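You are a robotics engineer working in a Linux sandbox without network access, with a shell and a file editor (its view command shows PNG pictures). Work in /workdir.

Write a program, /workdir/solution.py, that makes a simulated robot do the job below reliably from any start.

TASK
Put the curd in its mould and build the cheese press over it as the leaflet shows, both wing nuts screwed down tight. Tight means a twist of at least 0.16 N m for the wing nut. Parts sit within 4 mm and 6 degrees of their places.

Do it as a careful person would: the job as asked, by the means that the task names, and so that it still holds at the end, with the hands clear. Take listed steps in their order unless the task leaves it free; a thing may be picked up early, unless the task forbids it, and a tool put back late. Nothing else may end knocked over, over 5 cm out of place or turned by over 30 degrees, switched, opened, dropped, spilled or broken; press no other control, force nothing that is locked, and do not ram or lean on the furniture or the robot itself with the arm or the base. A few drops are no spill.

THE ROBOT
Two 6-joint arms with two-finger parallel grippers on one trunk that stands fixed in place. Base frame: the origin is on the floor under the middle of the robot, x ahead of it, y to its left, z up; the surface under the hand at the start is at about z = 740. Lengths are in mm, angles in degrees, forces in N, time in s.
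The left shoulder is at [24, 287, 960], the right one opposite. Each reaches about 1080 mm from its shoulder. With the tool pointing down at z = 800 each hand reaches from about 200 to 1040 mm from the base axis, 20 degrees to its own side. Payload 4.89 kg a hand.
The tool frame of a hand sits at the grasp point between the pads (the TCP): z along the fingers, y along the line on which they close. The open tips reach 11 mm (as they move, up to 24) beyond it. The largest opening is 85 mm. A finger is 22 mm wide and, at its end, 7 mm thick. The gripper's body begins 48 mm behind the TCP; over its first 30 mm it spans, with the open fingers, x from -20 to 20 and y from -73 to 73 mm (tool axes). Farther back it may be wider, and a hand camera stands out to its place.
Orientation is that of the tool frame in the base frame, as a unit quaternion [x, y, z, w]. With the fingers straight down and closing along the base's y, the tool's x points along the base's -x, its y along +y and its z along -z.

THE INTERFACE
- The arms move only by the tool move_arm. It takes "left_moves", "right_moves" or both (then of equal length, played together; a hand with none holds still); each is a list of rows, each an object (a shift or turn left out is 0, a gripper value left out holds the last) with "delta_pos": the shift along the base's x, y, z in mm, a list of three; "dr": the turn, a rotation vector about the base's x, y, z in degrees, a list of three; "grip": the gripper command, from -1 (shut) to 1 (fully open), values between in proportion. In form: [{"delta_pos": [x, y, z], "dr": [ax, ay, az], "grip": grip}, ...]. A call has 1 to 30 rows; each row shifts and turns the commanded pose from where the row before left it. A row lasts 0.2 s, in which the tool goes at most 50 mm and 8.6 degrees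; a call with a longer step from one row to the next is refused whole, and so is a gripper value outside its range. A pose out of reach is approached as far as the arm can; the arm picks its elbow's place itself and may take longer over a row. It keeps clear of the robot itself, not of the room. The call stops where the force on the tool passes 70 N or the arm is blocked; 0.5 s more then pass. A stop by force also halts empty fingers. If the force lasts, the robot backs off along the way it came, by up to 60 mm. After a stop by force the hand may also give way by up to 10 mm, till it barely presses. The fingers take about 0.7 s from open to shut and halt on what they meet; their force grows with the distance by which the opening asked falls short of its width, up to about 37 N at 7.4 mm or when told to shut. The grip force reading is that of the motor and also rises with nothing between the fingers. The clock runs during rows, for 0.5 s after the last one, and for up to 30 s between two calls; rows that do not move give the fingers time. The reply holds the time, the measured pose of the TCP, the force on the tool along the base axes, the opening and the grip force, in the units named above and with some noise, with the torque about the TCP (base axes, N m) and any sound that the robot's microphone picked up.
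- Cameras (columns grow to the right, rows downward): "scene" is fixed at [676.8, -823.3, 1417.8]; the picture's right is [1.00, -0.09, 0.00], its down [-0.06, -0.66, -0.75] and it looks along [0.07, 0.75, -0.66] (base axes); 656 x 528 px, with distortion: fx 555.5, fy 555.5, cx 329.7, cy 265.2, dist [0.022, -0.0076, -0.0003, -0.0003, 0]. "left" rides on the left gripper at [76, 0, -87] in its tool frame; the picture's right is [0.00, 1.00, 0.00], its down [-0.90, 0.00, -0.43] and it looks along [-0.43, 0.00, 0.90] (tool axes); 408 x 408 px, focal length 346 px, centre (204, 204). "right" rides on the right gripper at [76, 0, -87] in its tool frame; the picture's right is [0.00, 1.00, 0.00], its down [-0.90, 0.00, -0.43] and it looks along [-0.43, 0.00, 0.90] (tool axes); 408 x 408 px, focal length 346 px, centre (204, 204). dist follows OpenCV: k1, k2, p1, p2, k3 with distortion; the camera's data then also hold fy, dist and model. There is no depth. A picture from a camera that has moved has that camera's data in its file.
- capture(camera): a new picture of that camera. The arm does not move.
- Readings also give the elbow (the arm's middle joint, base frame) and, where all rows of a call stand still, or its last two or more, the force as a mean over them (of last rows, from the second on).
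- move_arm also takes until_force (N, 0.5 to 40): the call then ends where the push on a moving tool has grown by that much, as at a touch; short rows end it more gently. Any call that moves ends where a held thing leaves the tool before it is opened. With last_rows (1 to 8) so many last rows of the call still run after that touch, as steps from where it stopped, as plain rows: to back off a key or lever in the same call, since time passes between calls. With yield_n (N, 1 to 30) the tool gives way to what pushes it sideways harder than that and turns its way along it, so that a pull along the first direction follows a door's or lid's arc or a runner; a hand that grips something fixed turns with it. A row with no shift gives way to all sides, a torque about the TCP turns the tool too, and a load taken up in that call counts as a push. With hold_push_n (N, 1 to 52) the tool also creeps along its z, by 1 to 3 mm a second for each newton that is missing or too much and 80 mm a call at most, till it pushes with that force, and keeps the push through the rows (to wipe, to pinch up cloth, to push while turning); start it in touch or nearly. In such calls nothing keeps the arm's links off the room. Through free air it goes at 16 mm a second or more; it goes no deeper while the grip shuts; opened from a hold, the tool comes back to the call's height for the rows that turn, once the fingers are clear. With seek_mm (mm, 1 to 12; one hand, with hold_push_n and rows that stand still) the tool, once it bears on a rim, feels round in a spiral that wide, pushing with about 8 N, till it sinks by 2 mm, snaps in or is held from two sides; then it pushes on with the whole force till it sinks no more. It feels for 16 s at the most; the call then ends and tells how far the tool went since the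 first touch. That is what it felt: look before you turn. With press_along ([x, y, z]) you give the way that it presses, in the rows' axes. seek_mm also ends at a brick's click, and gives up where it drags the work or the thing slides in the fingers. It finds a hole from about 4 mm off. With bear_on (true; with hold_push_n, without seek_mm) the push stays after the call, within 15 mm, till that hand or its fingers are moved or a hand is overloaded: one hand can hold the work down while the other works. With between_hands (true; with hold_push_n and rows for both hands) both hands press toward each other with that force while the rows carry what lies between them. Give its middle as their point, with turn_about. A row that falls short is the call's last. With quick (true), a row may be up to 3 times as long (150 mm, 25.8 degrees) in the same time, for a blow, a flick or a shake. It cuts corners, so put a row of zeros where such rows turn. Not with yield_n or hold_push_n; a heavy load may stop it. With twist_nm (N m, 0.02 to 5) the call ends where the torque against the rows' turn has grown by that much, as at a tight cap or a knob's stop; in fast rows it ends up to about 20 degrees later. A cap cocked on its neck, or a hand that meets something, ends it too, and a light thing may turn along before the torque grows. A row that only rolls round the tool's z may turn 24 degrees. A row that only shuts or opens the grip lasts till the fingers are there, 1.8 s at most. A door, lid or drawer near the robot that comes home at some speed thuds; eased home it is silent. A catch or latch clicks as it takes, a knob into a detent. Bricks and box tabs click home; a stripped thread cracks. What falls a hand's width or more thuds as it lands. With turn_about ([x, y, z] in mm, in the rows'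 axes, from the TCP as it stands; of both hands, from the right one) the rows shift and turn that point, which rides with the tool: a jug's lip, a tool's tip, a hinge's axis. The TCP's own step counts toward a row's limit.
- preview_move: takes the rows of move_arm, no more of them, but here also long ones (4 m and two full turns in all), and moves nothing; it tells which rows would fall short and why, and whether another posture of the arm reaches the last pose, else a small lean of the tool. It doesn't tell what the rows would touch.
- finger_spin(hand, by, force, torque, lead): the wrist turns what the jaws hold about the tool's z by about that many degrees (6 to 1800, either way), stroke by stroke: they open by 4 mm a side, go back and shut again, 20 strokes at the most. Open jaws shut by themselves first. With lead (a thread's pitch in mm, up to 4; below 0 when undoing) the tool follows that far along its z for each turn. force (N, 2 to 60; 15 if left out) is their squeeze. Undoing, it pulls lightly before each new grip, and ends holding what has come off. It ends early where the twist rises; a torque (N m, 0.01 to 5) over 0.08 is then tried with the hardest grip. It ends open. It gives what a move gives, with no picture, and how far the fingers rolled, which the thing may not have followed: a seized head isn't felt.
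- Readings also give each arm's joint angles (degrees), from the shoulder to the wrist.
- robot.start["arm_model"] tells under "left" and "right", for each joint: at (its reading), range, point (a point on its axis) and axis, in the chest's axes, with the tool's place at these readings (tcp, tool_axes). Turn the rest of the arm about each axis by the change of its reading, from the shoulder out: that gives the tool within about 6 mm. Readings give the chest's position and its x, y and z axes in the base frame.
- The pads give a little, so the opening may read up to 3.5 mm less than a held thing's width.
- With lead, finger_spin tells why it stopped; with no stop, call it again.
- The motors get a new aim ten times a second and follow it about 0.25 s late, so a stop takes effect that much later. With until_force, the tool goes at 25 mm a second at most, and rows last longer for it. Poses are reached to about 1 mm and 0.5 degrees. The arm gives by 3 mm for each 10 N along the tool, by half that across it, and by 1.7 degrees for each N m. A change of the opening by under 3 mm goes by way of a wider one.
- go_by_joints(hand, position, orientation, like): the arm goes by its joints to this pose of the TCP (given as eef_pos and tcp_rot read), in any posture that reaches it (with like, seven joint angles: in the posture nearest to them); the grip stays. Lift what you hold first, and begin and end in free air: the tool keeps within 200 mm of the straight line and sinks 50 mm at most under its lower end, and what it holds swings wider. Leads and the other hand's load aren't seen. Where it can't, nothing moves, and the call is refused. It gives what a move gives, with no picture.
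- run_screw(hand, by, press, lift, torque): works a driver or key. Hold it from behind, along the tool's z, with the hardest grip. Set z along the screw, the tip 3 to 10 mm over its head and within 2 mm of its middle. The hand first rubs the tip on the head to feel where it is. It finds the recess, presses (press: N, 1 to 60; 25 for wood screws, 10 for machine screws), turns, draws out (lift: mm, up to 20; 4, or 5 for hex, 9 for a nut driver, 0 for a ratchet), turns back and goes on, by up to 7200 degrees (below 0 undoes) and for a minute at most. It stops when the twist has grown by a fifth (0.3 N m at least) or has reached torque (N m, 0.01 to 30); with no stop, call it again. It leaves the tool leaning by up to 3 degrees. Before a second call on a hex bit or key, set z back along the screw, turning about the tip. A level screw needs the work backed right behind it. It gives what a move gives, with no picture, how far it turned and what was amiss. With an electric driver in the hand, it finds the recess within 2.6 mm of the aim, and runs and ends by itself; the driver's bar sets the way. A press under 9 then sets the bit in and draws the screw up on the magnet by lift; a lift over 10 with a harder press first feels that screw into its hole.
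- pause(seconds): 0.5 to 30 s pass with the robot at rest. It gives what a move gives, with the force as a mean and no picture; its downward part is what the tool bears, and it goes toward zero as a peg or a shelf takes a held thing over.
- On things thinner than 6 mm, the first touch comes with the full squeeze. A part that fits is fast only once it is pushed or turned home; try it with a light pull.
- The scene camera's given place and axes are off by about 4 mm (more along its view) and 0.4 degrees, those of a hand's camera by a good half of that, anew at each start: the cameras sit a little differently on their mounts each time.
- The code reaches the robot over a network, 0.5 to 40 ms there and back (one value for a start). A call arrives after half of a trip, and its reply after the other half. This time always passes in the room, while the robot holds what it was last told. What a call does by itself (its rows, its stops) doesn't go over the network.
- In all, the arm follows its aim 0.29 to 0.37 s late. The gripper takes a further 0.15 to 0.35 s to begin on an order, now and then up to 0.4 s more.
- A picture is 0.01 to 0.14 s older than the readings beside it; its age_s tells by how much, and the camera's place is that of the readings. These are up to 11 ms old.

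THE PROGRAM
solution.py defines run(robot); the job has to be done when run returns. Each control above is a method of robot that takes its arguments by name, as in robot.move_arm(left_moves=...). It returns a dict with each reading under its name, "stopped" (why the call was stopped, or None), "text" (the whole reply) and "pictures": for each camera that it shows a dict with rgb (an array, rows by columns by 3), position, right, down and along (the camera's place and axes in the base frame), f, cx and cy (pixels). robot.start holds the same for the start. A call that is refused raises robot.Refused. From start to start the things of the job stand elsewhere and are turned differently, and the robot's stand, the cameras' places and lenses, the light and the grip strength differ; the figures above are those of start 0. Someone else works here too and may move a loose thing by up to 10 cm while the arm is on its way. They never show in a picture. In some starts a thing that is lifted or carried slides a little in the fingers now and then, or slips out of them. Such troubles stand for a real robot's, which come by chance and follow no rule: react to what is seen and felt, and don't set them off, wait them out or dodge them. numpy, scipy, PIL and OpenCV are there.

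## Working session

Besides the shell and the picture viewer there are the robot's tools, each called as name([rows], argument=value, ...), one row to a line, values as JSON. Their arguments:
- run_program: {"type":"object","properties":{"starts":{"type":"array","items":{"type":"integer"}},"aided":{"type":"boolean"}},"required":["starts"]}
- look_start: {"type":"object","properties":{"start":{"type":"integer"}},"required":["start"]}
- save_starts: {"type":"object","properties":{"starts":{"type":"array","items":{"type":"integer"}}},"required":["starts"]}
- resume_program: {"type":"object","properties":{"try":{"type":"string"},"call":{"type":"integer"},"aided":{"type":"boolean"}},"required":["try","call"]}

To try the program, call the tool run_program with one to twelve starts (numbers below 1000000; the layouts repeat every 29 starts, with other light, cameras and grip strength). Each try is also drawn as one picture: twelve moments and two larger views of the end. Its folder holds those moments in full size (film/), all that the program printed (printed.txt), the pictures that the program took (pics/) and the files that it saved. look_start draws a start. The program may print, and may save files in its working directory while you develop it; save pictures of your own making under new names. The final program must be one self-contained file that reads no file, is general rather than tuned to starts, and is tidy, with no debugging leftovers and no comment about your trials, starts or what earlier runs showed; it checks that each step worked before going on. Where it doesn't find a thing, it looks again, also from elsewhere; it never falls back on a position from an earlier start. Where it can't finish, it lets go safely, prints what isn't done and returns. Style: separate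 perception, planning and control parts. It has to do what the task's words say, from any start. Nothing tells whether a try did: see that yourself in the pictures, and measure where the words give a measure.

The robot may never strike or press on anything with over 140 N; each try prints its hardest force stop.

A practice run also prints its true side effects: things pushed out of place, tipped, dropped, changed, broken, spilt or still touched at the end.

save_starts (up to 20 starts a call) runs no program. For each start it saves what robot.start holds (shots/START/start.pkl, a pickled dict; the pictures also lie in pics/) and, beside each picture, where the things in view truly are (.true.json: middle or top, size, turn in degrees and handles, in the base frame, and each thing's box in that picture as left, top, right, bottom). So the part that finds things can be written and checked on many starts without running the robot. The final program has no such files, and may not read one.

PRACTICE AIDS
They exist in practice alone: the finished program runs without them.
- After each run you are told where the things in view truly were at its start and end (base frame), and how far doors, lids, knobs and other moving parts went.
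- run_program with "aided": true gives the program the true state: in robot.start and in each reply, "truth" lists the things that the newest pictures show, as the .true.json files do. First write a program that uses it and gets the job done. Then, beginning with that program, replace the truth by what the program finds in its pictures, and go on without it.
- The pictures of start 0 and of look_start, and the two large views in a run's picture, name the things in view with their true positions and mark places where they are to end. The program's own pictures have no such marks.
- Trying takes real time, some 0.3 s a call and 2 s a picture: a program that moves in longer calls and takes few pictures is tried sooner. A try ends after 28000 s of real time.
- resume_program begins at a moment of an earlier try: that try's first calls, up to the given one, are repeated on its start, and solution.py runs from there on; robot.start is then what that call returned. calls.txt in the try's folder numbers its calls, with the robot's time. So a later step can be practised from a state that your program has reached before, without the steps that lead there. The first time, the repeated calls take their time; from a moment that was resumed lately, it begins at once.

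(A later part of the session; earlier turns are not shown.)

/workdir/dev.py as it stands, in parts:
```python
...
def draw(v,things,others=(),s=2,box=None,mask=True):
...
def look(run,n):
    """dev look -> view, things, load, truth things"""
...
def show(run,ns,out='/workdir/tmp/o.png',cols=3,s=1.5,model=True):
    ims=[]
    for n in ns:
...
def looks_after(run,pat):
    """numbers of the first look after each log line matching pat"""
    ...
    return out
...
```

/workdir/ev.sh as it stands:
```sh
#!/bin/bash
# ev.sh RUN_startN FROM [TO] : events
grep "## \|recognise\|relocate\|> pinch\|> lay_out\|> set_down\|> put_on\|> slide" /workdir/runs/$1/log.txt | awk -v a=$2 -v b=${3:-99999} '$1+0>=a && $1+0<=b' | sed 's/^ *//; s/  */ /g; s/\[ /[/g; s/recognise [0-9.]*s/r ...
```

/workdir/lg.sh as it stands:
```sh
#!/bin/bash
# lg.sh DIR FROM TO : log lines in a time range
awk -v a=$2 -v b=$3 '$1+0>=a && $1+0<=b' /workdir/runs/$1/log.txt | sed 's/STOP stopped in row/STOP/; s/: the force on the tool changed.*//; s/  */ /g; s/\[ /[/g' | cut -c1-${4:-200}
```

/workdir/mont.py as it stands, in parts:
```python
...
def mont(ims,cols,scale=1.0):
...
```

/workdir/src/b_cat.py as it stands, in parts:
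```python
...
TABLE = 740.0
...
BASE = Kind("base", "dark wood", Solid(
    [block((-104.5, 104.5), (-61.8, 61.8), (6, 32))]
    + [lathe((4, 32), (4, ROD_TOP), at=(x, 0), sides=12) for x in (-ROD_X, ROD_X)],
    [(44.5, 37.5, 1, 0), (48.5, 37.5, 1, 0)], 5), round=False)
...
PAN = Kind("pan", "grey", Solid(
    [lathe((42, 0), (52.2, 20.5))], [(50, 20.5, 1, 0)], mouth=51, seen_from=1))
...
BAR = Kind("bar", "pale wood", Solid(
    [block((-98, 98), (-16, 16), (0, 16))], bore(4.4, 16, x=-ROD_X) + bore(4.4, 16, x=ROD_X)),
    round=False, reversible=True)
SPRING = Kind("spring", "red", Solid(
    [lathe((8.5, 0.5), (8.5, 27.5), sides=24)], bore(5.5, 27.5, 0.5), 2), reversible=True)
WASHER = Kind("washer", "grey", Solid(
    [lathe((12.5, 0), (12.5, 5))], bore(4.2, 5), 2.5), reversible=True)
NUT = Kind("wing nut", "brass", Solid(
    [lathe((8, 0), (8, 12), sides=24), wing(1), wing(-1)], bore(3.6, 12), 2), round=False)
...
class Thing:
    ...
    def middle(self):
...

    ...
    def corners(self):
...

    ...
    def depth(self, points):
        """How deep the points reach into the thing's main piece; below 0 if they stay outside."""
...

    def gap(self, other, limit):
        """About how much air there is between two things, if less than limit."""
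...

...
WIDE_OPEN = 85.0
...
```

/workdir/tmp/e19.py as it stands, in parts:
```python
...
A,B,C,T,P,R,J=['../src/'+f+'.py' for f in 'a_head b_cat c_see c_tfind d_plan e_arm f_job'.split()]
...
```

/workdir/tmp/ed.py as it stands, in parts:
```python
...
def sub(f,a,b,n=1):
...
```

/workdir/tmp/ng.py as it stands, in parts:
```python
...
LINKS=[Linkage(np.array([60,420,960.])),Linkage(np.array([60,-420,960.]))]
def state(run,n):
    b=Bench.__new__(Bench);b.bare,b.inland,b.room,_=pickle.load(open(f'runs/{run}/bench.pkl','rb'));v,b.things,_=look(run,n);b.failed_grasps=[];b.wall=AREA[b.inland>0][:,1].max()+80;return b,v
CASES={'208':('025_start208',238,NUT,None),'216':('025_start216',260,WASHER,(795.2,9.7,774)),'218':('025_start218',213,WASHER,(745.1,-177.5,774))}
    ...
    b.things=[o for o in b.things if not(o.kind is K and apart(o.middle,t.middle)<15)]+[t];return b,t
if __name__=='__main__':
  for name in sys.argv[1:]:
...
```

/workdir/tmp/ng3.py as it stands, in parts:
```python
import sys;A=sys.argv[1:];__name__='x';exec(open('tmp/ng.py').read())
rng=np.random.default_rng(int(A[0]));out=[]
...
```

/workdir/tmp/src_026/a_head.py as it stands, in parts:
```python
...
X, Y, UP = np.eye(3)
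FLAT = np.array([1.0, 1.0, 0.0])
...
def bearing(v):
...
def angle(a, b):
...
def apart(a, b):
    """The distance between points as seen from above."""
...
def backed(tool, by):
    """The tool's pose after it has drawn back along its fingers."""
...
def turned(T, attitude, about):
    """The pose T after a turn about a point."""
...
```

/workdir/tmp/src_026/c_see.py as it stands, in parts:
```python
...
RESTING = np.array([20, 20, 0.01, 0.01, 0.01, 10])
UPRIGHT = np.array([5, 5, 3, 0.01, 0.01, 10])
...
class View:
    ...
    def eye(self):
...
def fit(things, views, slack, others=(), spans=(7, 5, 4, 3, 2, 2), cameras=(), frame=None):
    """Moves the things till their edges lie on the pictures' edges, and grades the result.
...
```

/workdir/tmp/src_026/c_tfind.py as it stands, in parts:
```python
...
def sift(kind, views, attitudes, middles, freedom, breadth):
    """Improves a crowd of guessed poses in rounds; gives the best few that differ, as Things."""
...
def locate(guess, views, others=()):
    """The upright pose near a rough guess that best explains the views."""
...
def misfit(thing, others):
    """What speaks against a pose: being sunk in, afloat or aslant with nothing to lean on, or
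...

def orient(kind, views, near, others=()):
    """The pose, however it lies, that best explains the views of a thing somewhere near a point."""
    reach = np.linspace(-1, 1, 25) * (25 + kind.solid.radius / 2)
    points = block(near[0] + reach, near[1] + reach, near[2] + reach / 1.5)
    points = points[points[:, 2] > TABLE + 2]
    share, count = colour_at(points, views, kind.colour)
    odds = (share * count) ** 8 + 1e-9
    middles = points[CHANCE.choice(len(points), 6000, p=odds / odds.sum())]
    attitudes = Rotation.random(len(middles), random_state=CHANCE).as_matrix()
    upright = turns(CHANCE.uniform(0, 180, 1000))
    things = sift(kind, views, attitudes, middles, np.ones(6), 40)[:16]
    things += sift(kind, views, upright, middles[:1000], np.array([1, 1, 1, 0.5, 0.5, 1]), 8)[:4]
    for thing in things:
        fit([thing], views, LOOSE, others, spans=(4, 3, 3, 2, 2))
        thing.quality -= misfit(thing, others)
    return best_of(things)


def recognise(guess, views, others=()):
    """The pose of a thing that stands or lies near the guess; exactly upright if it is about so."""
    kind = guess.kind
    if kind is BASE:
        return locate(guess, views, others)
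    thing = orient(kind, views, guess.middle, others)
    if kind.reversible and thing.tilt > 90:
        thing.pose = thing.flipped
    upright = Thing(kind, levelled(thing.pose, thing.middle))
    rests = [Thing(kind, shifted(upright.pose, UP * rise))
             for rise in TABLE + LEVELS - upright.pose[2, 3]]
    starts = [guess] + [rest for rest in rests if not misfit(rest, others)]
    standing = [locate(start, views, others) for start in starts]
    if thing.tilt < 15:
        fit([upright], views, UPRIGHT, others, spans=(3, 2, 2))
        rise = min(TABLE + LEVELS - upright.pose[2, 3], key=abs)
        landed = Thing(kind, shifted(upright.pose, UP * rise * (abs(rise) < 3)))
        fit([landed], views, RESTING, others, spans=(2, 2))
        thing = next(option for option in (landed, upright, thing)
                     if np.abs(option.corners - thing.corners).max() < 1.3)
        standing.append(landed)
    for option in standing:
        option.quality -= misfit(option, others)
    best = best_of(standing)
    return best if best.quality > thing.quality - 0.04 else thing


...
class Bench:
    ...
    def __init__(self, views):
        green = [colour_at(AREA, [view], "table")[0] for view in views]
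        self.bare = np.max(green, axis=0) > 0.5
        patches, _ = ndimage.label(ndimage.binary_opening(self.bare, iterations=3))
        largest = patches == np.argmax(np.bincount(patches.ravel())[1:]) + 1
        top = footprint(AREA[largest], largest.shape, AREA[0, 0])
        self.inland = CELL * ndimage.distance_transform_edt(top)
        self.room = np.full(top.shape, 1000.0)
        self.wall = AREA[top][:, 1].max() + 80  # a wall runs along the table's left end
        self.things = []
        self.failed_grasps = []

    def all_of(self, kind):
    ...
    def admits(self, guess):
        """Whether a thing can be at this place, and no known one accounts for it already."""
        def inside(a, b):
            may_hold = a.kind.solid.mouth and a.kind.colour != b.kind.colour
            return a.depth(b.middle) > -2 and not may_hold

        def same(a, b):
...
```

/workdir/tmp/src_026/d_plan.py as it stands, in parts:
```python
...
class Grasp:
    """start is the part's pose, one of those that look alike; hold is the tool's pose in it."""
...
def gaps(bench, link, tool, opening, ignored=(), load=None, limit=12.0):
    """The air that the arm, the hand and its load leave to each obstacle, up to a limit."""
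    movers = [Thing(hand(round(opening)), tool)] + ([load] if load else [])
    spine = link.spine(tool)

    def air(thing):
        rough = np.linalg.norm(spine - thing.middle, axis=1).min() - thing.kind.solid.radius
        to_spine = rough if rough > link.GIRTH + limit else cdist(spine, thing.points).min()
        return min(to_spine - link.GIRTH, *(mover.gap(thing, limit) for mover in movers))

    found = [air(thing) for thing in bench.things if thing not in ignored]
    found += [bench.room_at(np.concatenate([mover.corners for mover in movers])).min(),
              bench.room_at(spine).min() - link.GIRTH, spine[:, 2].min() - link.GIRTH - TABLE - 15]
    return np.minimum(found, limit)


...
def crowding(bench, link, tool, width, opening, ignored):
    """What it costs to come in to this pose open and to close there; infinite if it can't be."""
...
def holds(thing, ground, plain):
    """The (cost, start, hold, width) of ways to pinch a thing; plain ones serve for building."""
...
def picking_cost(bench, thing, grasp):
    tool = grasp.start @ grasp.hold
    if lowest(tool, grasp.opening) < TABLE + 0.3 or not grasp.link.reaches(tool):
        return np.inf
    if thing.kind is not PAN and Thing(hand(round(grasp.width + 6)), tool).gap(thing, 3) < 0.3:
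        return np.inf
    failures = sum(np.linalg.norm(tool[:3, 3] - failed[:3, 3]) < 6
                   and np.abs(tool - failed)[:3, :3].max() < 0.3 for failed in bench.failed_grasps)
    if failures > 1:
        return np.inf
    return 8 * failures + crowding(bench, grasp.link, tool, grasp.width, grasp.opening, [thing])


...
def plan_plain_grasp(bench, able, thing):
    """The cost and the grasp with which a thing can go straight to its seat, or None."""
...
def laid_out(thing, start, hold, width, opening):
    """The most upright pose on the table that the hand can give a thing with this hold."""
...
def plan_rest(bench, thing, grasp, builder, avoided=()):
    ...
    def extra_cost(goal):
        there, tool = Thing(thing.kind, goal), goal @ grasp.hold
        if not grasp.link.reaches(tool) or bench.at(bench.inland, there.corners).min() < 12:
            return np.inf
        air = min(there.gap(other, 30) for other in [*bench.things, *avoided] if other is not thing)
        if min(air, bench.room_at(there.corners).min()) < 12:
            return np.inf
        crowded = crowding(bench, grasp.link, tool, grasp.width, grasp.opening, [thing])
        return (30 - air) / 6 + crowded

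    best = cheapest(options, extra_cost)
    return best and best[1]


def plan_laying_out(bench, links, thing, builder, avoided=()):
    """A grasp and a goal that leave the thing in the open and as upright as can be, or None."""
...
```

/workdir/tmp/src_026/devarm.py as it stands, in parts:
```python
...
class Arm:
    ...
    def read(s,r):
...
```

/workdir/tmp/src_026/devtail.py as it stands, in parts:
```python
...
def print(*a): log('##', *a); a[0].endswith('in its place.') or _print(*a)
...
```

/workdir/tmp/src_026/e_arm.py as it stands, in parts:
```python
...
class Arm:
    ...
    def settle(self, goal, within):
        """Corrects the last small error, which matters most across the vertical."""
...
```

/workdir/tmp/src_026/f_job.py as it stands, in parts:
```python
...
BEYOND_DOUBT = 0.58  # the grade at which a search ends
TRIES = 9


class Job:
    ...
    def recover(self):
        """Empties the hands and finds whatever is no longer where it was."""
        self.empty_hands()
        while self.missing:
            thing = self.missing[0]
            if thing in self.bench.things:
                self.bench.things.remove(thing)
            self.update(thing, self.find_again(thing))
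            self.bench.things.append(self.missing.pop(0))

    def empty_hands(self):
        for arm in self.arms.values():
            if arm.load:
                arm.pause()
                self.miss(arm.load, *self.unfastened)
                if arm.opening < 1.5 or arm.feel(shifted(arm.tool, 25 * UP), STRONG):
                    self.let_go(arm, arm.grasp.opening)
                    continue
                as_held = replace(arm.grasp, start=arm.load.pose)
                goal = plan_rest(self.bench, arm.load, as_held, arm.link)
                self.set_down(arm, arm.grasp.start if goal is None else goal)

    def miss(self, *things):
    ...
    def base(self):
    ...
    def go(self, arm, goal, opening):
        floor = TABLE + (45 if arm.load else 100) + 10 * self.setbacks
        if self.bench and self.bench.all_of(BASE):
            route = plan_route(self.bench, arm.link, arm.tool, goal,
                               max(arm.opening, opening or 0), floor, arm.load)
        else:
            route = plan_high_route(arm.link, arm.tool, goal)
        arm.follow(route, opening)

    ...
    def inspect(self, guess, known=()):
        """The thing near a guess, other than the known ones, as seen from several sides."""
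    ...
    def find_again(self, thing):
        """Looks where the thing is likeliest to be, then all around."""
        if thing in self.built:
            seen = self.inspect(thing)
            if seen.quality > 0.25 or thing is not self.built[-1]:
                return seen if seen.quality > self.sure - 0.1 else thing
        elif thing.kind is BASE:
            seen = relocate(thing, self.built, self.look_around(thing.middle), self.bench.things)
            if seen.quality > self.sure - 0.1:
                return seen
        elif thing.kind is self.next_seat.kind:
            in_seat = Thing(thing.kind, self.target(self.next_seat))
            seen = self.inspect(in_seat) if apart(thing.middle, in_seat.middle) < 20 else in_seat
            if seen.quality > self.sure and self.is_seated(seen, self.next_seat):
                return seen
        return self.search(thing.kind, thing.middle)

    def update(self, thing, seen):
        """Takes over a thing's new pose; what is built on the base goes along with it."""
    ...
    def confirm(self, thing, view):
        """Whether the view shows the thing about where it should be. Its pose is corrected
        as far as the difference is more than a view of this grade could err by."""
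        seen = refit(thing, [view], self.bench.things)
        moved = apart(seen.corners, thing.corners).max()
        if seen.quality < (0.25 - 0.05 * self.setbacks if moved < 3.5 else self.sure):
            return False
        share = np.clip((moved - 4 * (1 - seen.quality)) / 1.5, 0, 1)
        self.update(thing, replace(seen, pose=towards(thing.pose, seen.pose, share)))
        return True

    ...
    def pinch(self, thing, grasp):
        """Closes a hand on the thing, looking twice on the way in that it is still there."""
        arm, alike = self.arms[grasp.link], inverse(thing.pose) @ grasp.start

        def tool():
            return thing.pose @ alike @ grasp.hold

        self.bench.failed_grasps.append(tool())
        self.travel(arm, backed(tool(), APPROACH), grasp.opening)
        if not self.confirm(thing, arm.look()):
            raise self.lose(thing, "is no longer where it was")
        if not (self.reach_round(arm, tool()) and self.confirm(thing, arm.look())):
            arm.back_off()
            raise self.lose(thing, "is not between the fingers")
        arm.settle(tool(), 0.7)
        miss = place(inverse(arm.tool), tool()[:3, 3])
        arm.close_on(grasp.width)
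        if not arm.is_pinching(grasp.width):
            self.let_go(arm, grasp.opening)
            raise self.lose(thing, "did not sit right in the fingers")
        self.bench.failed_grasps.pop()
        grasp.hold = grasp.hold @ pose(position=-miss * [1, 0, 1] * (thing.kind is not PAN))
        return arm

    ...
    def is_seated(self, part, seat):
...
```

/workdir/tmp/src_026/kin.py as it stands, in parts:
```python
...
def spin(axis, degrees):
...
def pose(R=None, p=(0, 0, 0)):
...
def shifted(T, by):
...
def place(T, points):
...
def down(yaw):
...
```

```bash
cd /workdir && export OMP_NUM_THREADS=1 && ./ev.sh 026_start208 1300 1800 | head -50; python3 - <<'E'
exec(open('dev.py').read())
for n in (186,187,188):
    v,th,ld=look('026_start208',n)
    b=[t for t in th if t.kind is BASE]
    print(n,[ (t.middle, bearing(t.pose[:3,0])) for t in b], [(u['centre'],u['yaw']) for u in v.truth if u['name']=='press base'], v.tool[:3,3], v.tool[:3,2])
    print([(t.kind.name,t.middle.round()) for t in th if t.kind in (BAR,SPRING)])
show('026_start208',[186,187,188])
E
```

```text
1309.4 c681 ## The bar did not sit right in the fingers.
1337.5 c699 rec bar q0.77 [677.1 -213.8 763.6] z756.5 tilt27.6 yaw-49.3 | err[0.1 0.2 -1.4] foot749.0 tilt152 yaw-49.0
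1337.5 c699 > lay_out washer
1337.5 c699 > lay_out bar
1337.5 c699 > pinch bar w32/51 lean33
1376.9 c711 > set_down 
1423.0 c731 rec bar q0.74 [622.3 125. 749.3] z741.3 tilt0.0 yaw-11.5 | err[0.3 -0. 1.3] foot740.0 tilt180 yaw168.0
1423.0 c731 > pinch bar w32/51 lean0
1444.6 c742 > put_on bar
1444.6 c742 ## DROP bar at row 17/18
1451.5 c743 ## The bar has slipped from the fingers.
1479.1 c756 rec bar q0.62 [679.8 -67.9 933.7] z925.7 tilt0.0 yaw168.4 | err[-12.2 3.1 -2.3] foot928.0 tilt180 yaw168.0
1517.3 c776 rec bar q0.04 [759.4 -86. 782. ] z774.0 tilt0.0 yaw107.9 | err[67.4 -16. -110. ] foot884.0 tilt180 yaw168.0
1537.7 c785 rec bar q0.08 [735.7 -57.7 853.6] z845.6 tilt0.0 yaw110.9 | err[43.7 12.3 -38.4] foot884.0 tilt180 yaw168.0
1566.3 c795 rec bar q0.08 [711.5 -44.4 844.7] z836.7 tilt0.0 yaw168.4 | err[19.5 25.6 -47.3] foot884.0 tilt180 yaw168.0
1627.7 c827 ## The right arm was held up on its way.
1657.4 c837 rec bar q0.81 [691.9 -69.8 933.9] z925.9 tilt0.0 yaw168.4 | err[-0.1 0.2 -2.1] foot928.0 tilt180 yaw168.0
1657.4 c837 ## The bar is in its place.
1657.4 c837 > pinch washer w25/44 lean0
1682.1 c847 > put_on washer
1682.1 c847 ## DROP washer at row 1/17
1686.1 c848 ## The washer has slipped from the fingers.
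1721.0 c869 rec washer q0.80 [699.2 -264.6 759.2] z757.7 tilt54.4 yaw86.2 | err[0.2 0.4 -1.8] foot749.0 tilt54 yaw-67.0
1721.0 c869 > pinch washer w25/44 lean0
1746.2 c882 > put_on washer
1773.5 c902 ## The washer is in its place.
1773.5 c902 > lay_out washer
1773.5 c902 > pinch washer w25/44 lean7
1798.5 c913 > set_down 
186 [(array([691.45, -70.56, 852.5 ]), np.float64(168.698547082007))] [([691.0, -71.0, 850.0], -12.0)] [812.1 -19.  944.7] [ 0.01 -0.   -1.  ]
[('spring', array([767., -85., 914.])), ('bar', array([691., -70., 892.])), ('spring', array([615., -57., 914.]))]
187 [(array([691.45, -70.56, 852.5 ]), np.float64(168.698547082007))] [([691.0, -71.0, 850.0], -12.0)] [701.8 -21.5 950.5] [ 0.02 -0.02 -1.  ]
[('spring', array([767., -85., 914.])), ('bar', array([691., -70., 892.])), ('spring', array([615., -57., 914.]))]
188 [(array([691.45, -70.56, 852.5 ]), np.float64(168.698547082007))] [([691.0, -71.0, 850.0], -12.0)] [ 714.   -89.  1067.5] [-0.01 -0.01 -1.  ]
[('spring', array([767., -85., 914.])), ('bar', array([691., -70., 892.])), ('spring', array([615., -57., 914.]))]
```

View /workdir/tmp/o.png

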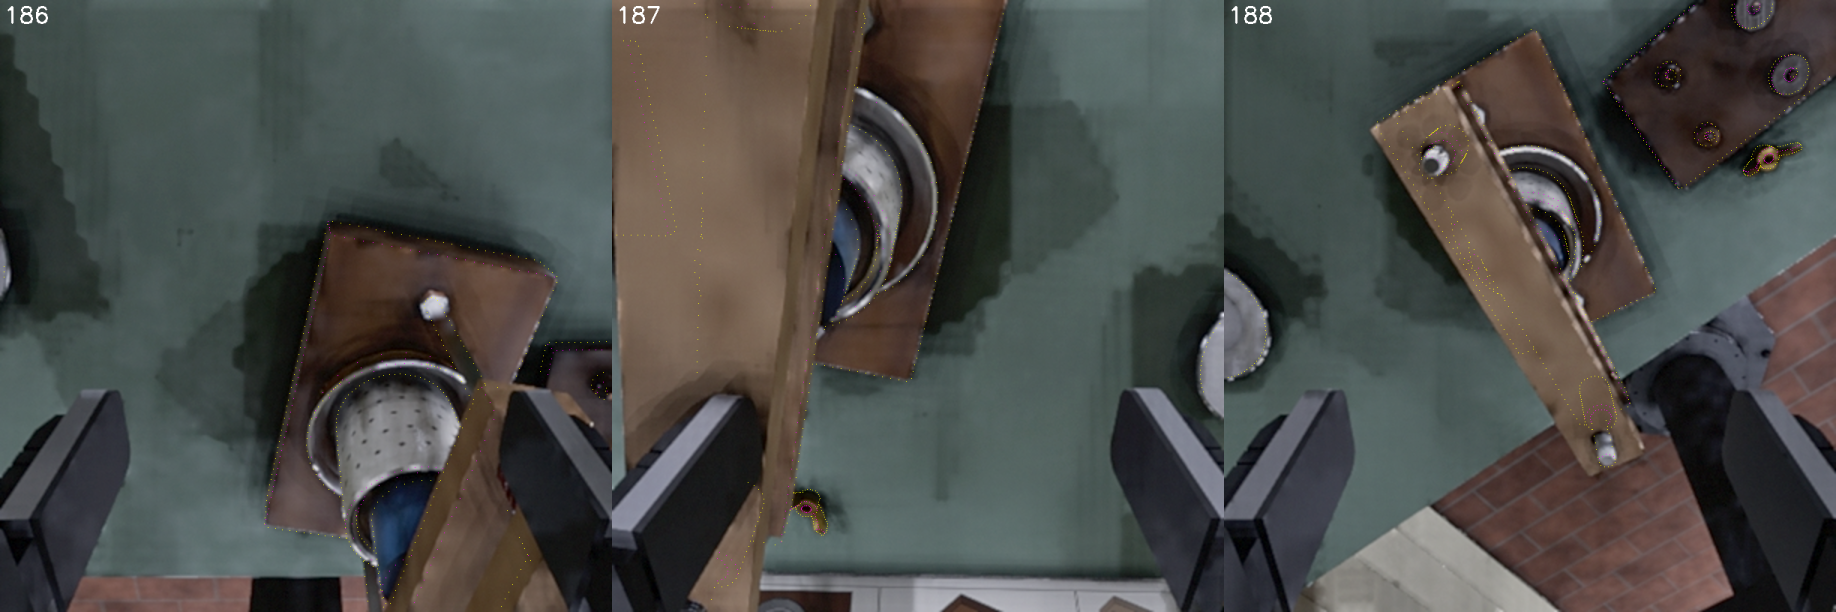

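```bash
cd /workdir && export OMP_NUM_THREADS=1 OPENBLAS_NUM_THREADS=1 && grep -n "look v" runs/026_start208/log.txt | awk '$2+0>1451 && $2+0<1480 || $1+0>1451' | sed -n '1,0p'; ./lg.sh 026_start208 1451 1480 | grep "look v" | cut -c1-60; cat tmp/ng4.py; cat tmp/ng3.py; cat > tmp/n1.py <<'E'
import sys; sys.path.insert(0,'tmp'); sys.path.insert(0,'.')
exec(open('tmp/ng.py').read().split("if __name__")[0])
for n,at in ((154,(718,-51)),(210,(758,-57))):
    b,v=state('026_start219',n)
    t=min(b.all_of(NUT),key=lambda t:apart(t.middle,at))
    print(n,t.middle,t.tilt,'x axis',t.pose[:3,0],'z',t.pose[:3,2],'base',b.all_of(BASE)[0].middle, 'lowest',t.corners[:,2].min())
    rows=[]
    for cost,start,hold,width in holds(t,TABLE,False):
        rest=laid_out(t,start,hold,width,min(width+19,85))
        tool=start@hold
        g=Grasp(LINKS[1],start,hold,width,min(width+19,85))
        rows.append((width,round(angle(tool[:3,2],-UP)),rest and round(rest.tilt),round(cost,1),g))
    from collections import Counter
    print(Counter((r[0],r[2]) for r in rows))
    for key in sorted(set((r[0],r[2] if r[2] is not None else 999) for r in rows)):
        rs=sorted([r for r in rows if (r[0],r[2] if r[2] is not None else 999)==key],key=lambda r:r[3])[:30]
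        print(key,[(r[1],r[3],round(min(picking_cost(b,t,replace(r[4],link=l)) for l in LINKS),1)) for r in rs[:6]])
show('026_start219',[154,155,210,211],cols=4,s=1.2)
E
python3 tmp/n1.py
```

```text
1467.8 c750 look v163 [715.2 -89.1 1075.7] F[0.9 -0.7 -0.5] 
1473.3 c753 look v164 [663.1 -82.6 1073.3] F[-0.1 -0.8 0.4] 
1479.1 c756 look v165 [696.1 -39. 1074.6] F[0. -0.3 -1.2] M[
import sys;A=sys.argv[1:];__name__='x';exec(open('tmp/ng.py').read())
from collections import Counter
def drop(run,K,x,y,att=np.eye(3)):
    run='024_start'+run;b,v=state(run,looks_after(run,'> pinch washer')[0]);base=b.all_of(BASE)[0]
    if K is SPRING: b.things=[t for t in b.things if not(t.kind is BAR and t.pose[2,3]>920)]
    t=Thing(K,pose(att),.8);on=abs(x)<102 and abs(y)<60
    t.pose=shifted(t.pose,(place(base.pose,(x,y,0))-t.middle)*FLAT+UP*(TABLE+34*on-t.corners[:,2].min()));b.things.append(t);return b,t
def why(b,t):
    C=Counter();best=[];g0=b.ground_under(t)
    for cost,start,hold,width in [*holds(t,g0,False),*rough_holds(t,g0)]:
        if not laid_out(t,start,hold,width,min(width+19,85)): C['no rest']+=1;continue
        tool=start@hold
        links=[l for l in LINKS if l.reaches(tool) and l.reaches(backed(tool,45))]
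        if not links: C['reach']+=1;continue
        if Thing(hand(round(width+6)),tool).gap(t,3)<0.3: C['self']+=1;continue
        for l in links:
            g=np.min([gaps(b,l,backed(tool,k),w,[t]) for k,w in((0,width+10),(0,width),(22,width+10),(45,width+10))],axis=0)
            nm=[o.kind.name for o in b.things if o is not t]+['fix','fixarm','tablearm']
            C[nm[g.argmin()]]+=1;best.append((float(round(g.min(),1)),nm[g.argmin()],round(angle(tool[:3,2],-UP)),round(cost)))
    print(t.middle.round(),C.most_common(6));print('  ',sorted(best)[::-1][:4])
if A:
  for run,x,y in (('203',-21,-75),('201',135,-45),('100',-50,-91),('207',85,-78),('202',-105,-91),('203',89,75),('100',-119,27)): why(*drop(run,WASHER,x,y))
import sys;A=sys.argv[1:];__name__='x';exec(open('tmp/ng.py').read())
rng=np.random.default_rng(int(A[0]));out=[]
runs=[r.split('/')[-1] for r in sorted(glob.glob('runs/024_start*'))]
t00=time.time()
while time.time()-t00<float(A[1]):
    run=runs[rng.integers(len(runs))];ns=looks_after(run,'> pinch washer')
    if not ns: continue
    b,v=state(run,ns[0]);base=b.all_of(BASE)[0]
    K=[WASHER,NUT,SPRING][rng.integers(3)]
    if K is SPRING: b.things=[t for t in b.things if not(t.kind is BAR and t.pose[2,3]>920)]
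    att=np.eye(3) if K is WASHER else spin(X,90) if K is SPRING or rng.random()<.5 else spin(Y,119)
    t=Thing(K,pose(spin(UP,rng.uniform(0,360))@att),.8);p=np.array([rng.uniform(-135,135),rng.uniform(-95,95),0])
    on=abs(p[0])<102 and abs(p[1])<60
    t.pose=shifted(t.pose,(place(base.pose,p)-t.middle)*FLAT+UP*(TABLE+34*on-t.corners[:,2].min()))
    if min(t.gap(o,2) for o in b.things)<0: continue
    b.things.append(t);t0=time.time()
    ok=plan_plain_grasp(b,dict.fromkeys(LINKS,0),t) or plan_laying_out(b,LINKS,t,LINKS[1])
    print(run,K.name,round(t.tilt),'base' if on else 'table',p[:2].round(),base.middle[:2].round(),round(bearing(base.pose[:3,0])),'OK' if ok else 'NONE',f'{time.time()-t0:.0f}s',flush=True)
154 [718.15 -51.11 748.49] 89.08921548603537 x axis [ 0.93 -0.23 -0.27] z [0.25 0.97 0.02] base [767.54  78.78 852.51] lowest 740.3184267016084
Counter({(42, 45): 13, (42, 30): 11, (42, 60): 7, (42, 20): 4, (42, 75): 3, (42, 89): 1})
(42, 20) [(11, np.float64(6.5), inf), (20, np.float64(7.5), inf), (47, np.float64(11.4), inf), (47, np.float64(11.4), inf)]
(42, 30) [(7, np.float64(6.1), inf), (2, np.float64(7.3), inf), (20, np.float64(7.5), inf), (7, np.float64(7.8), inf), (7, np.float64(7.9), np.float64(3.6)), (2, np.float64(9.1), inf)]
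(42, 45) [(7, np.float64(6.1), np.float64(0.5)), (11, np.float64(6.5), np.float64(0.5)), (13, np.float64(6.7), np.float64(1.3)), (2, np.float64(7.3), np.float64(0.5)), (7, np.float64(7.8), np.float64(0.5)), (7, np.float64(7.9), np.float64(0.5))]
(42, 60) [(13, np.float64(6.7), np.float64(0.5)), (22, np.float64(7.7), np.float64(0.5)), (22, np.float64(7.7), np.float64(0.9)), (11, np.float64(8.0), np.float64(0.5)), (20, np.float64(8.4), np.float64(0.4)), (20, np.float64(8.4), np.float64(1.1))]
(42, 75) [(30, np.float64(9.4), np.float64(0.4)), (39, np.float64(10.5), np.float64(0.6)), (49, np.float64(11.7), np.float64(0.6))]
(42, 89) [(39, np.float64(10.5), np.float64(0.4))]
210 [758.84 -56.93 747.97] 117.43742298136287 x axis [-0.76  0.65 -0.01] z [ 0.58  0.67 -0.46] base [767.54  78.78 852.51] lowest 740.4080171827205
Counter({(42, 60): 15, (42, 75): 10, (42, 117): 10, (42, 90): 8, (42, 45): 6, (42, 20): 4, (42, 30): 4, (42, 10): 3})
(42, 10) [(47, np.float64(6.6), inf), (47, np.float64(9.6), inf), (57, np.float64(10.4), inf)]
(42, 20) [(37, np.float64(5.7), inf), (57, np.float64(7.4), inf), (37, np.float64(8.7), inf), (47, np.float64(9.6), inf)]
(42, 30) [(27, np.float64(4.8), inf), (47, np.float64(6.6), inf), (27, np.float64(7.8), inf), (37, np.float64(8.7), inf)]
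(42, 45) [(17, np.float64(3.8), inf), (27, np.float64(4.8), inf), (37, np.float64(5.7), inf), (17, np.float64(6.8), inf), (17, np.float64(7.1), inf), (27, np.float64(7.8), inf)]
(42, 60) [(3, np.float64(2.3), np.float64(1.2)), (7, np.float64(3.4), np.float64(4.2)), (7, np.float64(3.4), np.float64(0.3)), (17, np.float64(3.8), inf), (3, np.float64(3.9), np.float64(1.2)), (3, np.float64(4.3), np.float64(1.2))]
(42, 75) [(3, np.float64(2.3), np.float64(0.3)), (13, np.float64(3.2), np.float64(1.2)), (3, np.float64(3.9), np.float64(0.3)), (7, np.float64(4.6), np.float64(0.3)), (3, np.float64(5.3), np.float64(0.3)), (13, np.float64(6.1), np.float64(1.2))]
(42, 90) [(13, np.float64(3.2), np.float64(0.3)), (23, np.float64(4.3), np.float64(1.2)), (33, np.float64(5.3), np.float64(1.2)), (13, np.float64(6.1), np.float64(0.3)), (13, np.float64(6.2), np.float64(0.3)), (23, np.float64(7.3), np.float64(1.2))]
(42, 117) [(23, np.float64(4.3), np.float64(0.3)), (3, np.float64(4.3), np.float64(0.3)), (33, np.float64(5.3), np.float64(0.3)), (43, np.float64(6.2), np.float64(0.8)), (43, np.float64(6.2), np.float64(0.3)), (53, np.float64(7.0), np.float64(0.8))]
```

View /workdir/tmp/o.png

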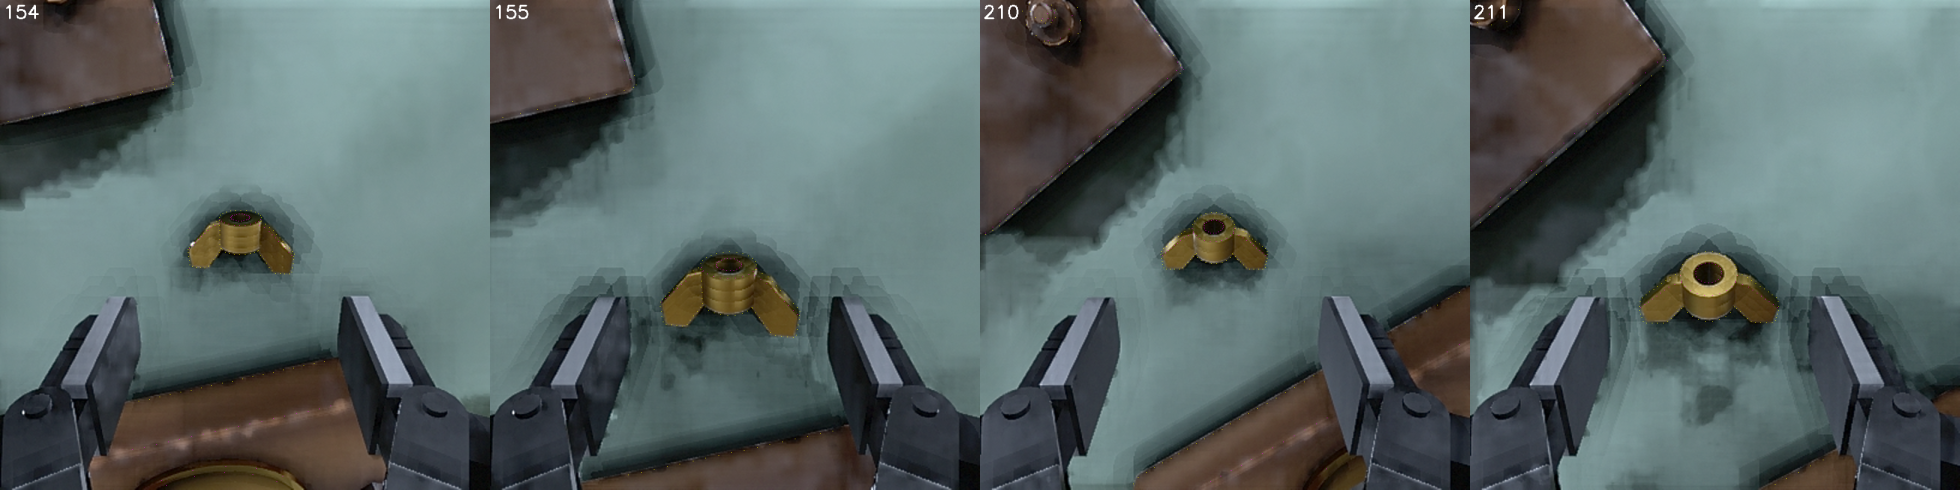

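```bash
cd /workdir/tmp && cat > e27.py <<'E'
from ed import sub
F='../src/f_job.py';D='../src/d_plan.py';C='../src/c_tfind.py'
sub(F,"TRIES = 9\n","TRIES = 24\n")
sub(F,"""                self.miss(arm.load, *self.unfastened)
                if arm.opening""","""                self.miss(arm.load, *self.unfastened)
                arm.grasp.width = min(arm.grasp.width, arm.opening)
                if arm.opening""")
sub(F,"""            self.update(thing, self.find_again(thing))
            self.bench.things.append(self.missing.pop(0))
""","""            self.update(thing, self.find_again(thing))
            self.bench.things.append(self.missing.pop(0))
            self.bench.suspected = []
""")
sub(F,"""            seen = self.inspect(in_seat) if apart(thing.middle, in_seat.middle) < 20 else in_seat
            if seen.quality > self.sure and self.is_seated(seen, self.next_seat):
                return seen
""","""            if apart(thing.middle, in_seat.middle) < 20 + thing.kind.solid.radius / 2:
                seen = self.inspect(in_seat)
                if seen.quality > self.sure and self.is_seated(seen, self.next_seat):
                    return seen
                if seen.quality > BEYOND_DOUBT and self.bench.admits(seen):
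                    return seen
            self.bench.suspected = [in_seat]
""")
sub(F,"+ 10 * self.setbacks\n","+ 10 * min(self.setbacks, 4)\n")
sub(F,"(0.25 - 0.05 * self.setbacks if moved < 3.5 else self.sure)","(self.sure - 0.25 if moved < 3.5 else self.sure)")
sub(F,"arm.settle(tool(), 0.7)\n        miss","arm.settle(backed(tool(), -0.7), 0.7)\n        miss")
sub(C,"""        self.things = []
        self.failed_grasps = []""","""        self.things = []
        self.suspected = []  # where a lost thing may be, so that the hand keeps off
        self.failed_grasps = []""")
sub(D,"found = [air(thing) for thing in bench.things if thing not in ignored]","found = [air(thing) for thing in bench.things + bench.suspected if thing not in ignored]")
sub(C,"""            return a.depth(b.middle) > -2 and not may_hold
""","""            stands_in = b.kind is PAN and a.corners[:, 2].min() > b.pose[2, 3] + 1
            return a.depth(b.middle) > -2 and not may_hold and not stands_in
""")
sub(D,"""    failures = sum(np.linalg.norm(tool[:3, 3] - failed[:3, 3]) < 6
                   and np.abs(tool - failed)[:3, :3].max() < 0.3 for failed in bench.failed_grasps)
    if failures > 1:
        return np.inf
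    return 8 * failures + crowding(bench, grasp.link, tool, grasp.width, grasp.opening, [thing])
""","""    failures = np.array([np.linalg.norm((tool - failed)[:3, 3]) for failed in bench.failed_grasps
                         if np.abs(tool - failed)[:3, :3].max() < 0.3])
    if np.sum(failures < 6) > 1:
        return np.inf
    crowded = crowding(bench, grasp.link, tool, grasp.width, grasp.opening, [thing])
    return crowded + 8 * np.sum(failures < 25)
""")
sub(D,"""        crowded = crowding(bench, grasp.link, tool, grasp.width, grasp.opening, [thing])
        return (30 - air) / 6 + crowded
""","""        crowded = crowding(bench, grasp.link, tool, grasp.width, grasp.opening, [thing])
        if there.tilt > 25:  # it will have to be taken once more, aslant from its top side
            again = pose(down(bearing(goal[:3, 2])) @ spin(Y, 50), there.middle + 15 * UP)
            crowded += min(15, crowding(bench, builder, again, grasp.width, WIDE_OPEN, [thing]))
        return (30 - air) / 6 + crowded
""")
E
python3 e27.py && sed -i 's/b.failed_grasps=\[\]/b.failed_grasps=[];b.suspected=[]/' ng.py && grep -n "failed_grasps" *.py | grep -v "^e27\|^ng.py" | cut -c1-120; cd .. && export OMP_NUM_THREADS=1 OPENBLAS_NUM_THREADS=1 && cat > tmp/n2.py <<'E'
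import sys; sys.path.insert(0,'.')
exec(open('tmp/ng.py').read().split("if __name__")[0])
run='026_start208';V=[look(run,n)[0] for n in (163,164,165)];b,v=state(run,165);base=b.all_of(BASE)[0]
g=Thing(BAR,pose(base.pose[:3,:3],base.pose[:3,3]*FLAT+UP*(TABLE+188)))
for k in range(2):
    r=recognise(g,V,b.things);print('rec',r.middle,r.quality,r.tilt)
o=Thing(BAR,g.pose);fit([o],V,RESTING,b.things,spans=(4,3,2,2));print('plain',o.middle,o.quality,misfit(o,b.things))
o=Thing(BAR,g.pose);fit([o],V,UPRIGHT,b.things,spans=(4,3,2,2));print('plain',o.middle,o.quality,misfit(o,b.things))
o=locate(g,V,b.things);print('locate',o.middle,o.quality,misfit(o,b.things))
cv2.imwrite('tmp/o.png',mont([draw(v,[r],b.things,2) for v in V],3,.7))
b,v=state('026_start219',210);t=min(b.all_of(NUT),key=lambda t:apart(t.middle,(758,-57)))
t0=time.time();p=plan_laying_out(b,LINKS,t,LINKS[0]);th=Thing(NUT,p[1]);print(th.middle,th.tilt,p[1][:3,2],time.time()-t0)
t.pose=turned(p[1],spin(np.cross(UP,p[1][:3,2]),118-th.tilt),th.middle);t.pose=shifted(t.pose,UP*(TABLE-t.corners[:,2].min()));print(t.tilt)
p=plan_laying_out(b,LINKS,t,LINKS[0]);th=Thing(NUT,p[1]);print(th.middle,th.tilt)
E
python3 tmp/n2.py
```

```text
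mock.py:5:    b=Bench.__new__(Bench);b.bare,b.inland,b.room,th=pickle.load(open(f'tmp/bench{lay}.pkl','rb'));b.things=[T
p7.py:92:        self.bench.failed_grasps.append(tool())
p7.py:93:''','''        self.bench.failed_grasps.append(tool())
rec [691.55 -70.34 933.72] 0.8232313170958133 0.0005503556312736162
rec [691.1  -70.52 935.99] 0.5241200495772708 0.007306569130615657
plain [691.35 -70.6  935.99] 0.5207566668458282 0.0
plain [691.53 -70.34 933.74] 0.8216221742356913 0.0
locate [691.35 -70.6  935.99] 0.5207566668458282 0.0
[662.   -60.   752.43] 60.000000000000036 [-0.85  0.16  0.5 ] 1.8858325481414795
117.99999999999999
[656.   261.   752.22] 10.000000000000012
```

View /workdir/tmp/o.png

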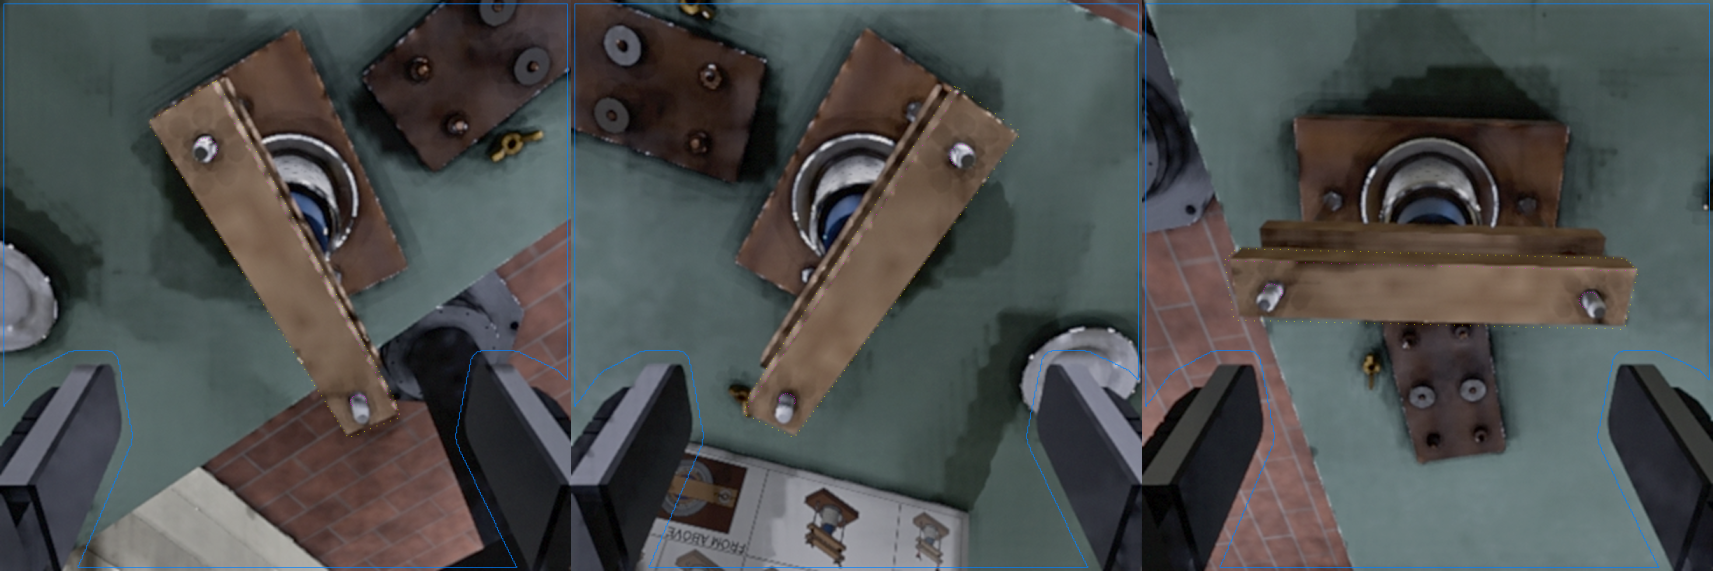

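```bash
cd /workdir/tmp && cat > e28.py <<'E'
from ed import sub
C='../src/c_tfind.py'
sub(C,'''def orient(kind, views, near, others=()):
    """The pose, however it lies, that best explains the views of a thing somewhere near a point."""
''','''def orient(guess, views, others=()):
    """The pose, however it lies, that best explains the views of a thing somewhere near a guess."""
    kind, near = guess.kind, guess.middle
''')
sub(C,"    things = sift(kind, views, attitudes, middles, np.ones(6), 40)[:16]\n","    things = [copy(guess)] + sift(kind, views, attitudes, middles, np.ones(6), 40)[:16]\n")
sub(C,"thing = orient(kind, views, guess.middle, others)","thing = orient(guess, views, others)")
E
python3 e28.py; sed -i 's/b.failed_grasps=\[\]/b.failed_grasps=[];b.suspected=[]/' mock.py; cd ..; export OMP_NUM_THREADS=1 OPENBLAS_NUM_THREADS=1; python3 tmp/n2.py | head -2
cat > tmp/mc.py <<'E'
"""fixed set of awkward drops near the base: mc.py part nparts"""
import sys;A=sys.argv[1:];__name__='x';exec(open('tmp/ng.py').read())
def cases(n=120):
    rng=np.random.default_rng(5);runs=[r.split('/')[-1] for r in sorted(glob.glob('runs/024_start*'))];k=0
    while k<n:
        run=runs[rng.integers(len(runs))];ns=looks_after(run,'> pinch washer')
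        if not ns: continue
        b,v=state(run,ns[0]);base=b.all_of(BASE)[0]
        K=[WASHER,NUT,SPRING][rng.integers(3)]
        if K is SPRING: b.things=[t for t in b.things if not(t.kind is BAR and t.pose[2,3]>920)]
        att=np.eye(3) if K is WASHER else spin(X,90) if K is SPRING or rng.random()<.5 else spin(Y,119)
        if K is NUT: att=[spin(X,118),spin(Y,16)@spin(X,90),np.eye(3)][rng.integers(3)]
        t=Thing(K,pose(spin(UP,rng.uniform(0,360))@att),.8);p=np.array([rng.uniform(-135,135),rng.uniform(-95,95),0])
        on=abs(p[0])<102 and abs(p[1])<60
        t.pose=shifted(t.pose,(place(base.pose,p)-t.middle)*FLAT+UP*(TABLE+34*on-t.corners[:,2].min()))
        if min(t.gap(o,2) for o in b.things)<0: continue
        b.things.append(t);k+=1
        yield k,run,b,t,p,on
if A:
  for k,run,b,t,p,on in cases():
    if k%int(A[1])!=int(A[0]): continue
    base=b.all_of(BASE)[0];t0=time.time()
    ok=plan_plain_grasp(b,dict.fromkeys(LINKS,0),t) or plan_laying_out(b,LINKS,t,LINKS[1])
    print(k,run[-3:],t.kind.name,round(t.tilt),'base' if on else 'table',p[:2].round(),base.middle[:2].round(),round(bearing(base.pose[:3,0])),'OK' if ok else 'NONE',f'{time.time()-t0:.0f}s',flush=True)
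E
(timeout 500 python3 tmp/mc.py 0 2 > tmp/mc0.txt &  timeout 500 python3 tmp/mc.py 1 2 > tmp/mc1.txt; wait); cat tmp/mc0.txt tmp/mc1.txt | sort -n > tmp/mc.txt; grep -c OK tmp/mc.txt; grep NONE tmp/mc.txt
```

```text
rec [691.55 -70.34 933.72] 0.8232313170958133 0.0005503556312736162
rec [691.54 -70.34 933.72] 0.8234009183510266 0.0004723073959073256
77
2 100 washer 0 base [ 41. -50.] [814. 100.] 97 NONE 4s
5 203 washer 0 table [-50. -67.] [733. -45.] 90 NONE 6s
8 207 spring 90 table [122. -19.] [728.  45.] 94 NONE 4s
20 203 spring 90 base [ 47. -59.] [733. -45.] 90 NONE 6s
21 106 washer 0 table [123. -39.] [646.  31.] 13 NONE 6s
25 105 spring 90 base [-77. -16.] [809.  14.] 81 NONE 6s
26 100 wing nut 90 base [-70.  21.] [814. 100.] 97 NONE 2s
28 206 washer 0 table [102. -15.] [725.  48.] 0 NONE 6s
31 207 wing nut 118 base [ 58. -59.] [728.  45.] 94 NONE 2s
34 207 washer 0 base [-27.  54.] [728.  45.] 94 NONE 8s
35 201 washer 0 table [123.  34.] [ 782. -126.] -1 NONE 3s
36 100 washer 0 base [-84. -24.] [814. 100.] 97 NONE 6s
37 106 washer 0 table [-92. -60.] [646.  31.] 13 NONE 7s
39 207 wing nut 118 table [ 86. -92.] [728.  45.] 94 NONE 1s
40 203 spring 90 base [-64.  16.] [733. -45.] 90 NONE 6s
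43 t91 spring 90 base [-69.  38.] [728.  46.] 94 NONE 7s
46 105 washer 0 table [-116.  -36.] [809.  14.] 81 NONE 4s
55 203 washer 0 base [ 64. -23.] [733. -45.] 90 NONE 7s
58 207 washer 0 table [-107.   35.] [728.  45.] 94 NONE 6s
61 105 washer 0 table [120. -19.] [809.  14.] 81 NONE 4s
62 206 spring 90 base [-70. -15.] [725.  48.] 0 NONE 7s
64 205 washer 0 table [-11. -62.] [705.  71.] 142 NONE 7s
65 200 washer 0 table [47. 61.] [690.  88.] 8 NONE 7s
67 207 washer 0 base [ 39. -51.] [728.  45.] 94 NONE 6s
71 100 wing nut 90 base [ 82. -17.] [814. 100.] 97 NONE 1s
72 100 wing nut 0 base [61. -8.] [814. 100.] 97 NONE 13s
75 100 washer 0 table [-44. -61.] [814. 100.] 97 NONE 3s
76 106 washer 0 table [99. 65.] [646.  31.] 13 NONE 5s
77 203 wing nut 118 table [ 63. -86.] [733. -45.] 90 NONE 2s
78 205 wing nut 118 base [65. 51.] [705.  71.] 142 NONE 2s
79 206 washer 0 table [-38.  65.] [725.  48.] 0 NONE 6s
81 205 washer 0 base [63. 16.] [705.  71.] 142 NONE 7s
82 207 spring 90 table [-101.  -87.] [728.  45.] 94 NONE 3s
85 t91 spring 90 table [ 19. -74.] [728.  46.] 94 NONE 5s
96 206 washer 0 table [133.  13.] [725.  48.] 0 NONE 4s
101 105 wing nut 90 table [-8. 78.] [809.  14.] 81 NONE 2s
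102 205 washer 0 table [ 68. -69.] [705.  71.] 142 NONE 6s
104 100 washer 0 base [ 44. -42.] [814. 100.] 97 NONE 4s
105 201 washer 0 table [ 7. 66.] [ 782. -126.] -1 NONE 6s
106 207 wing nut 90 base [-77.  31.] [728.  45.] 94 NONE 1s
111 200 wing nut 90 base [ 62. -59.] [690.  88.] 8 NONE 1s
115 207 spring 90 base [26. 59.] [728.  45.] 94 NONE 7s
120 105 spring 90 base [-89.  11.] [809.  14.] 81 NONE 6s
```

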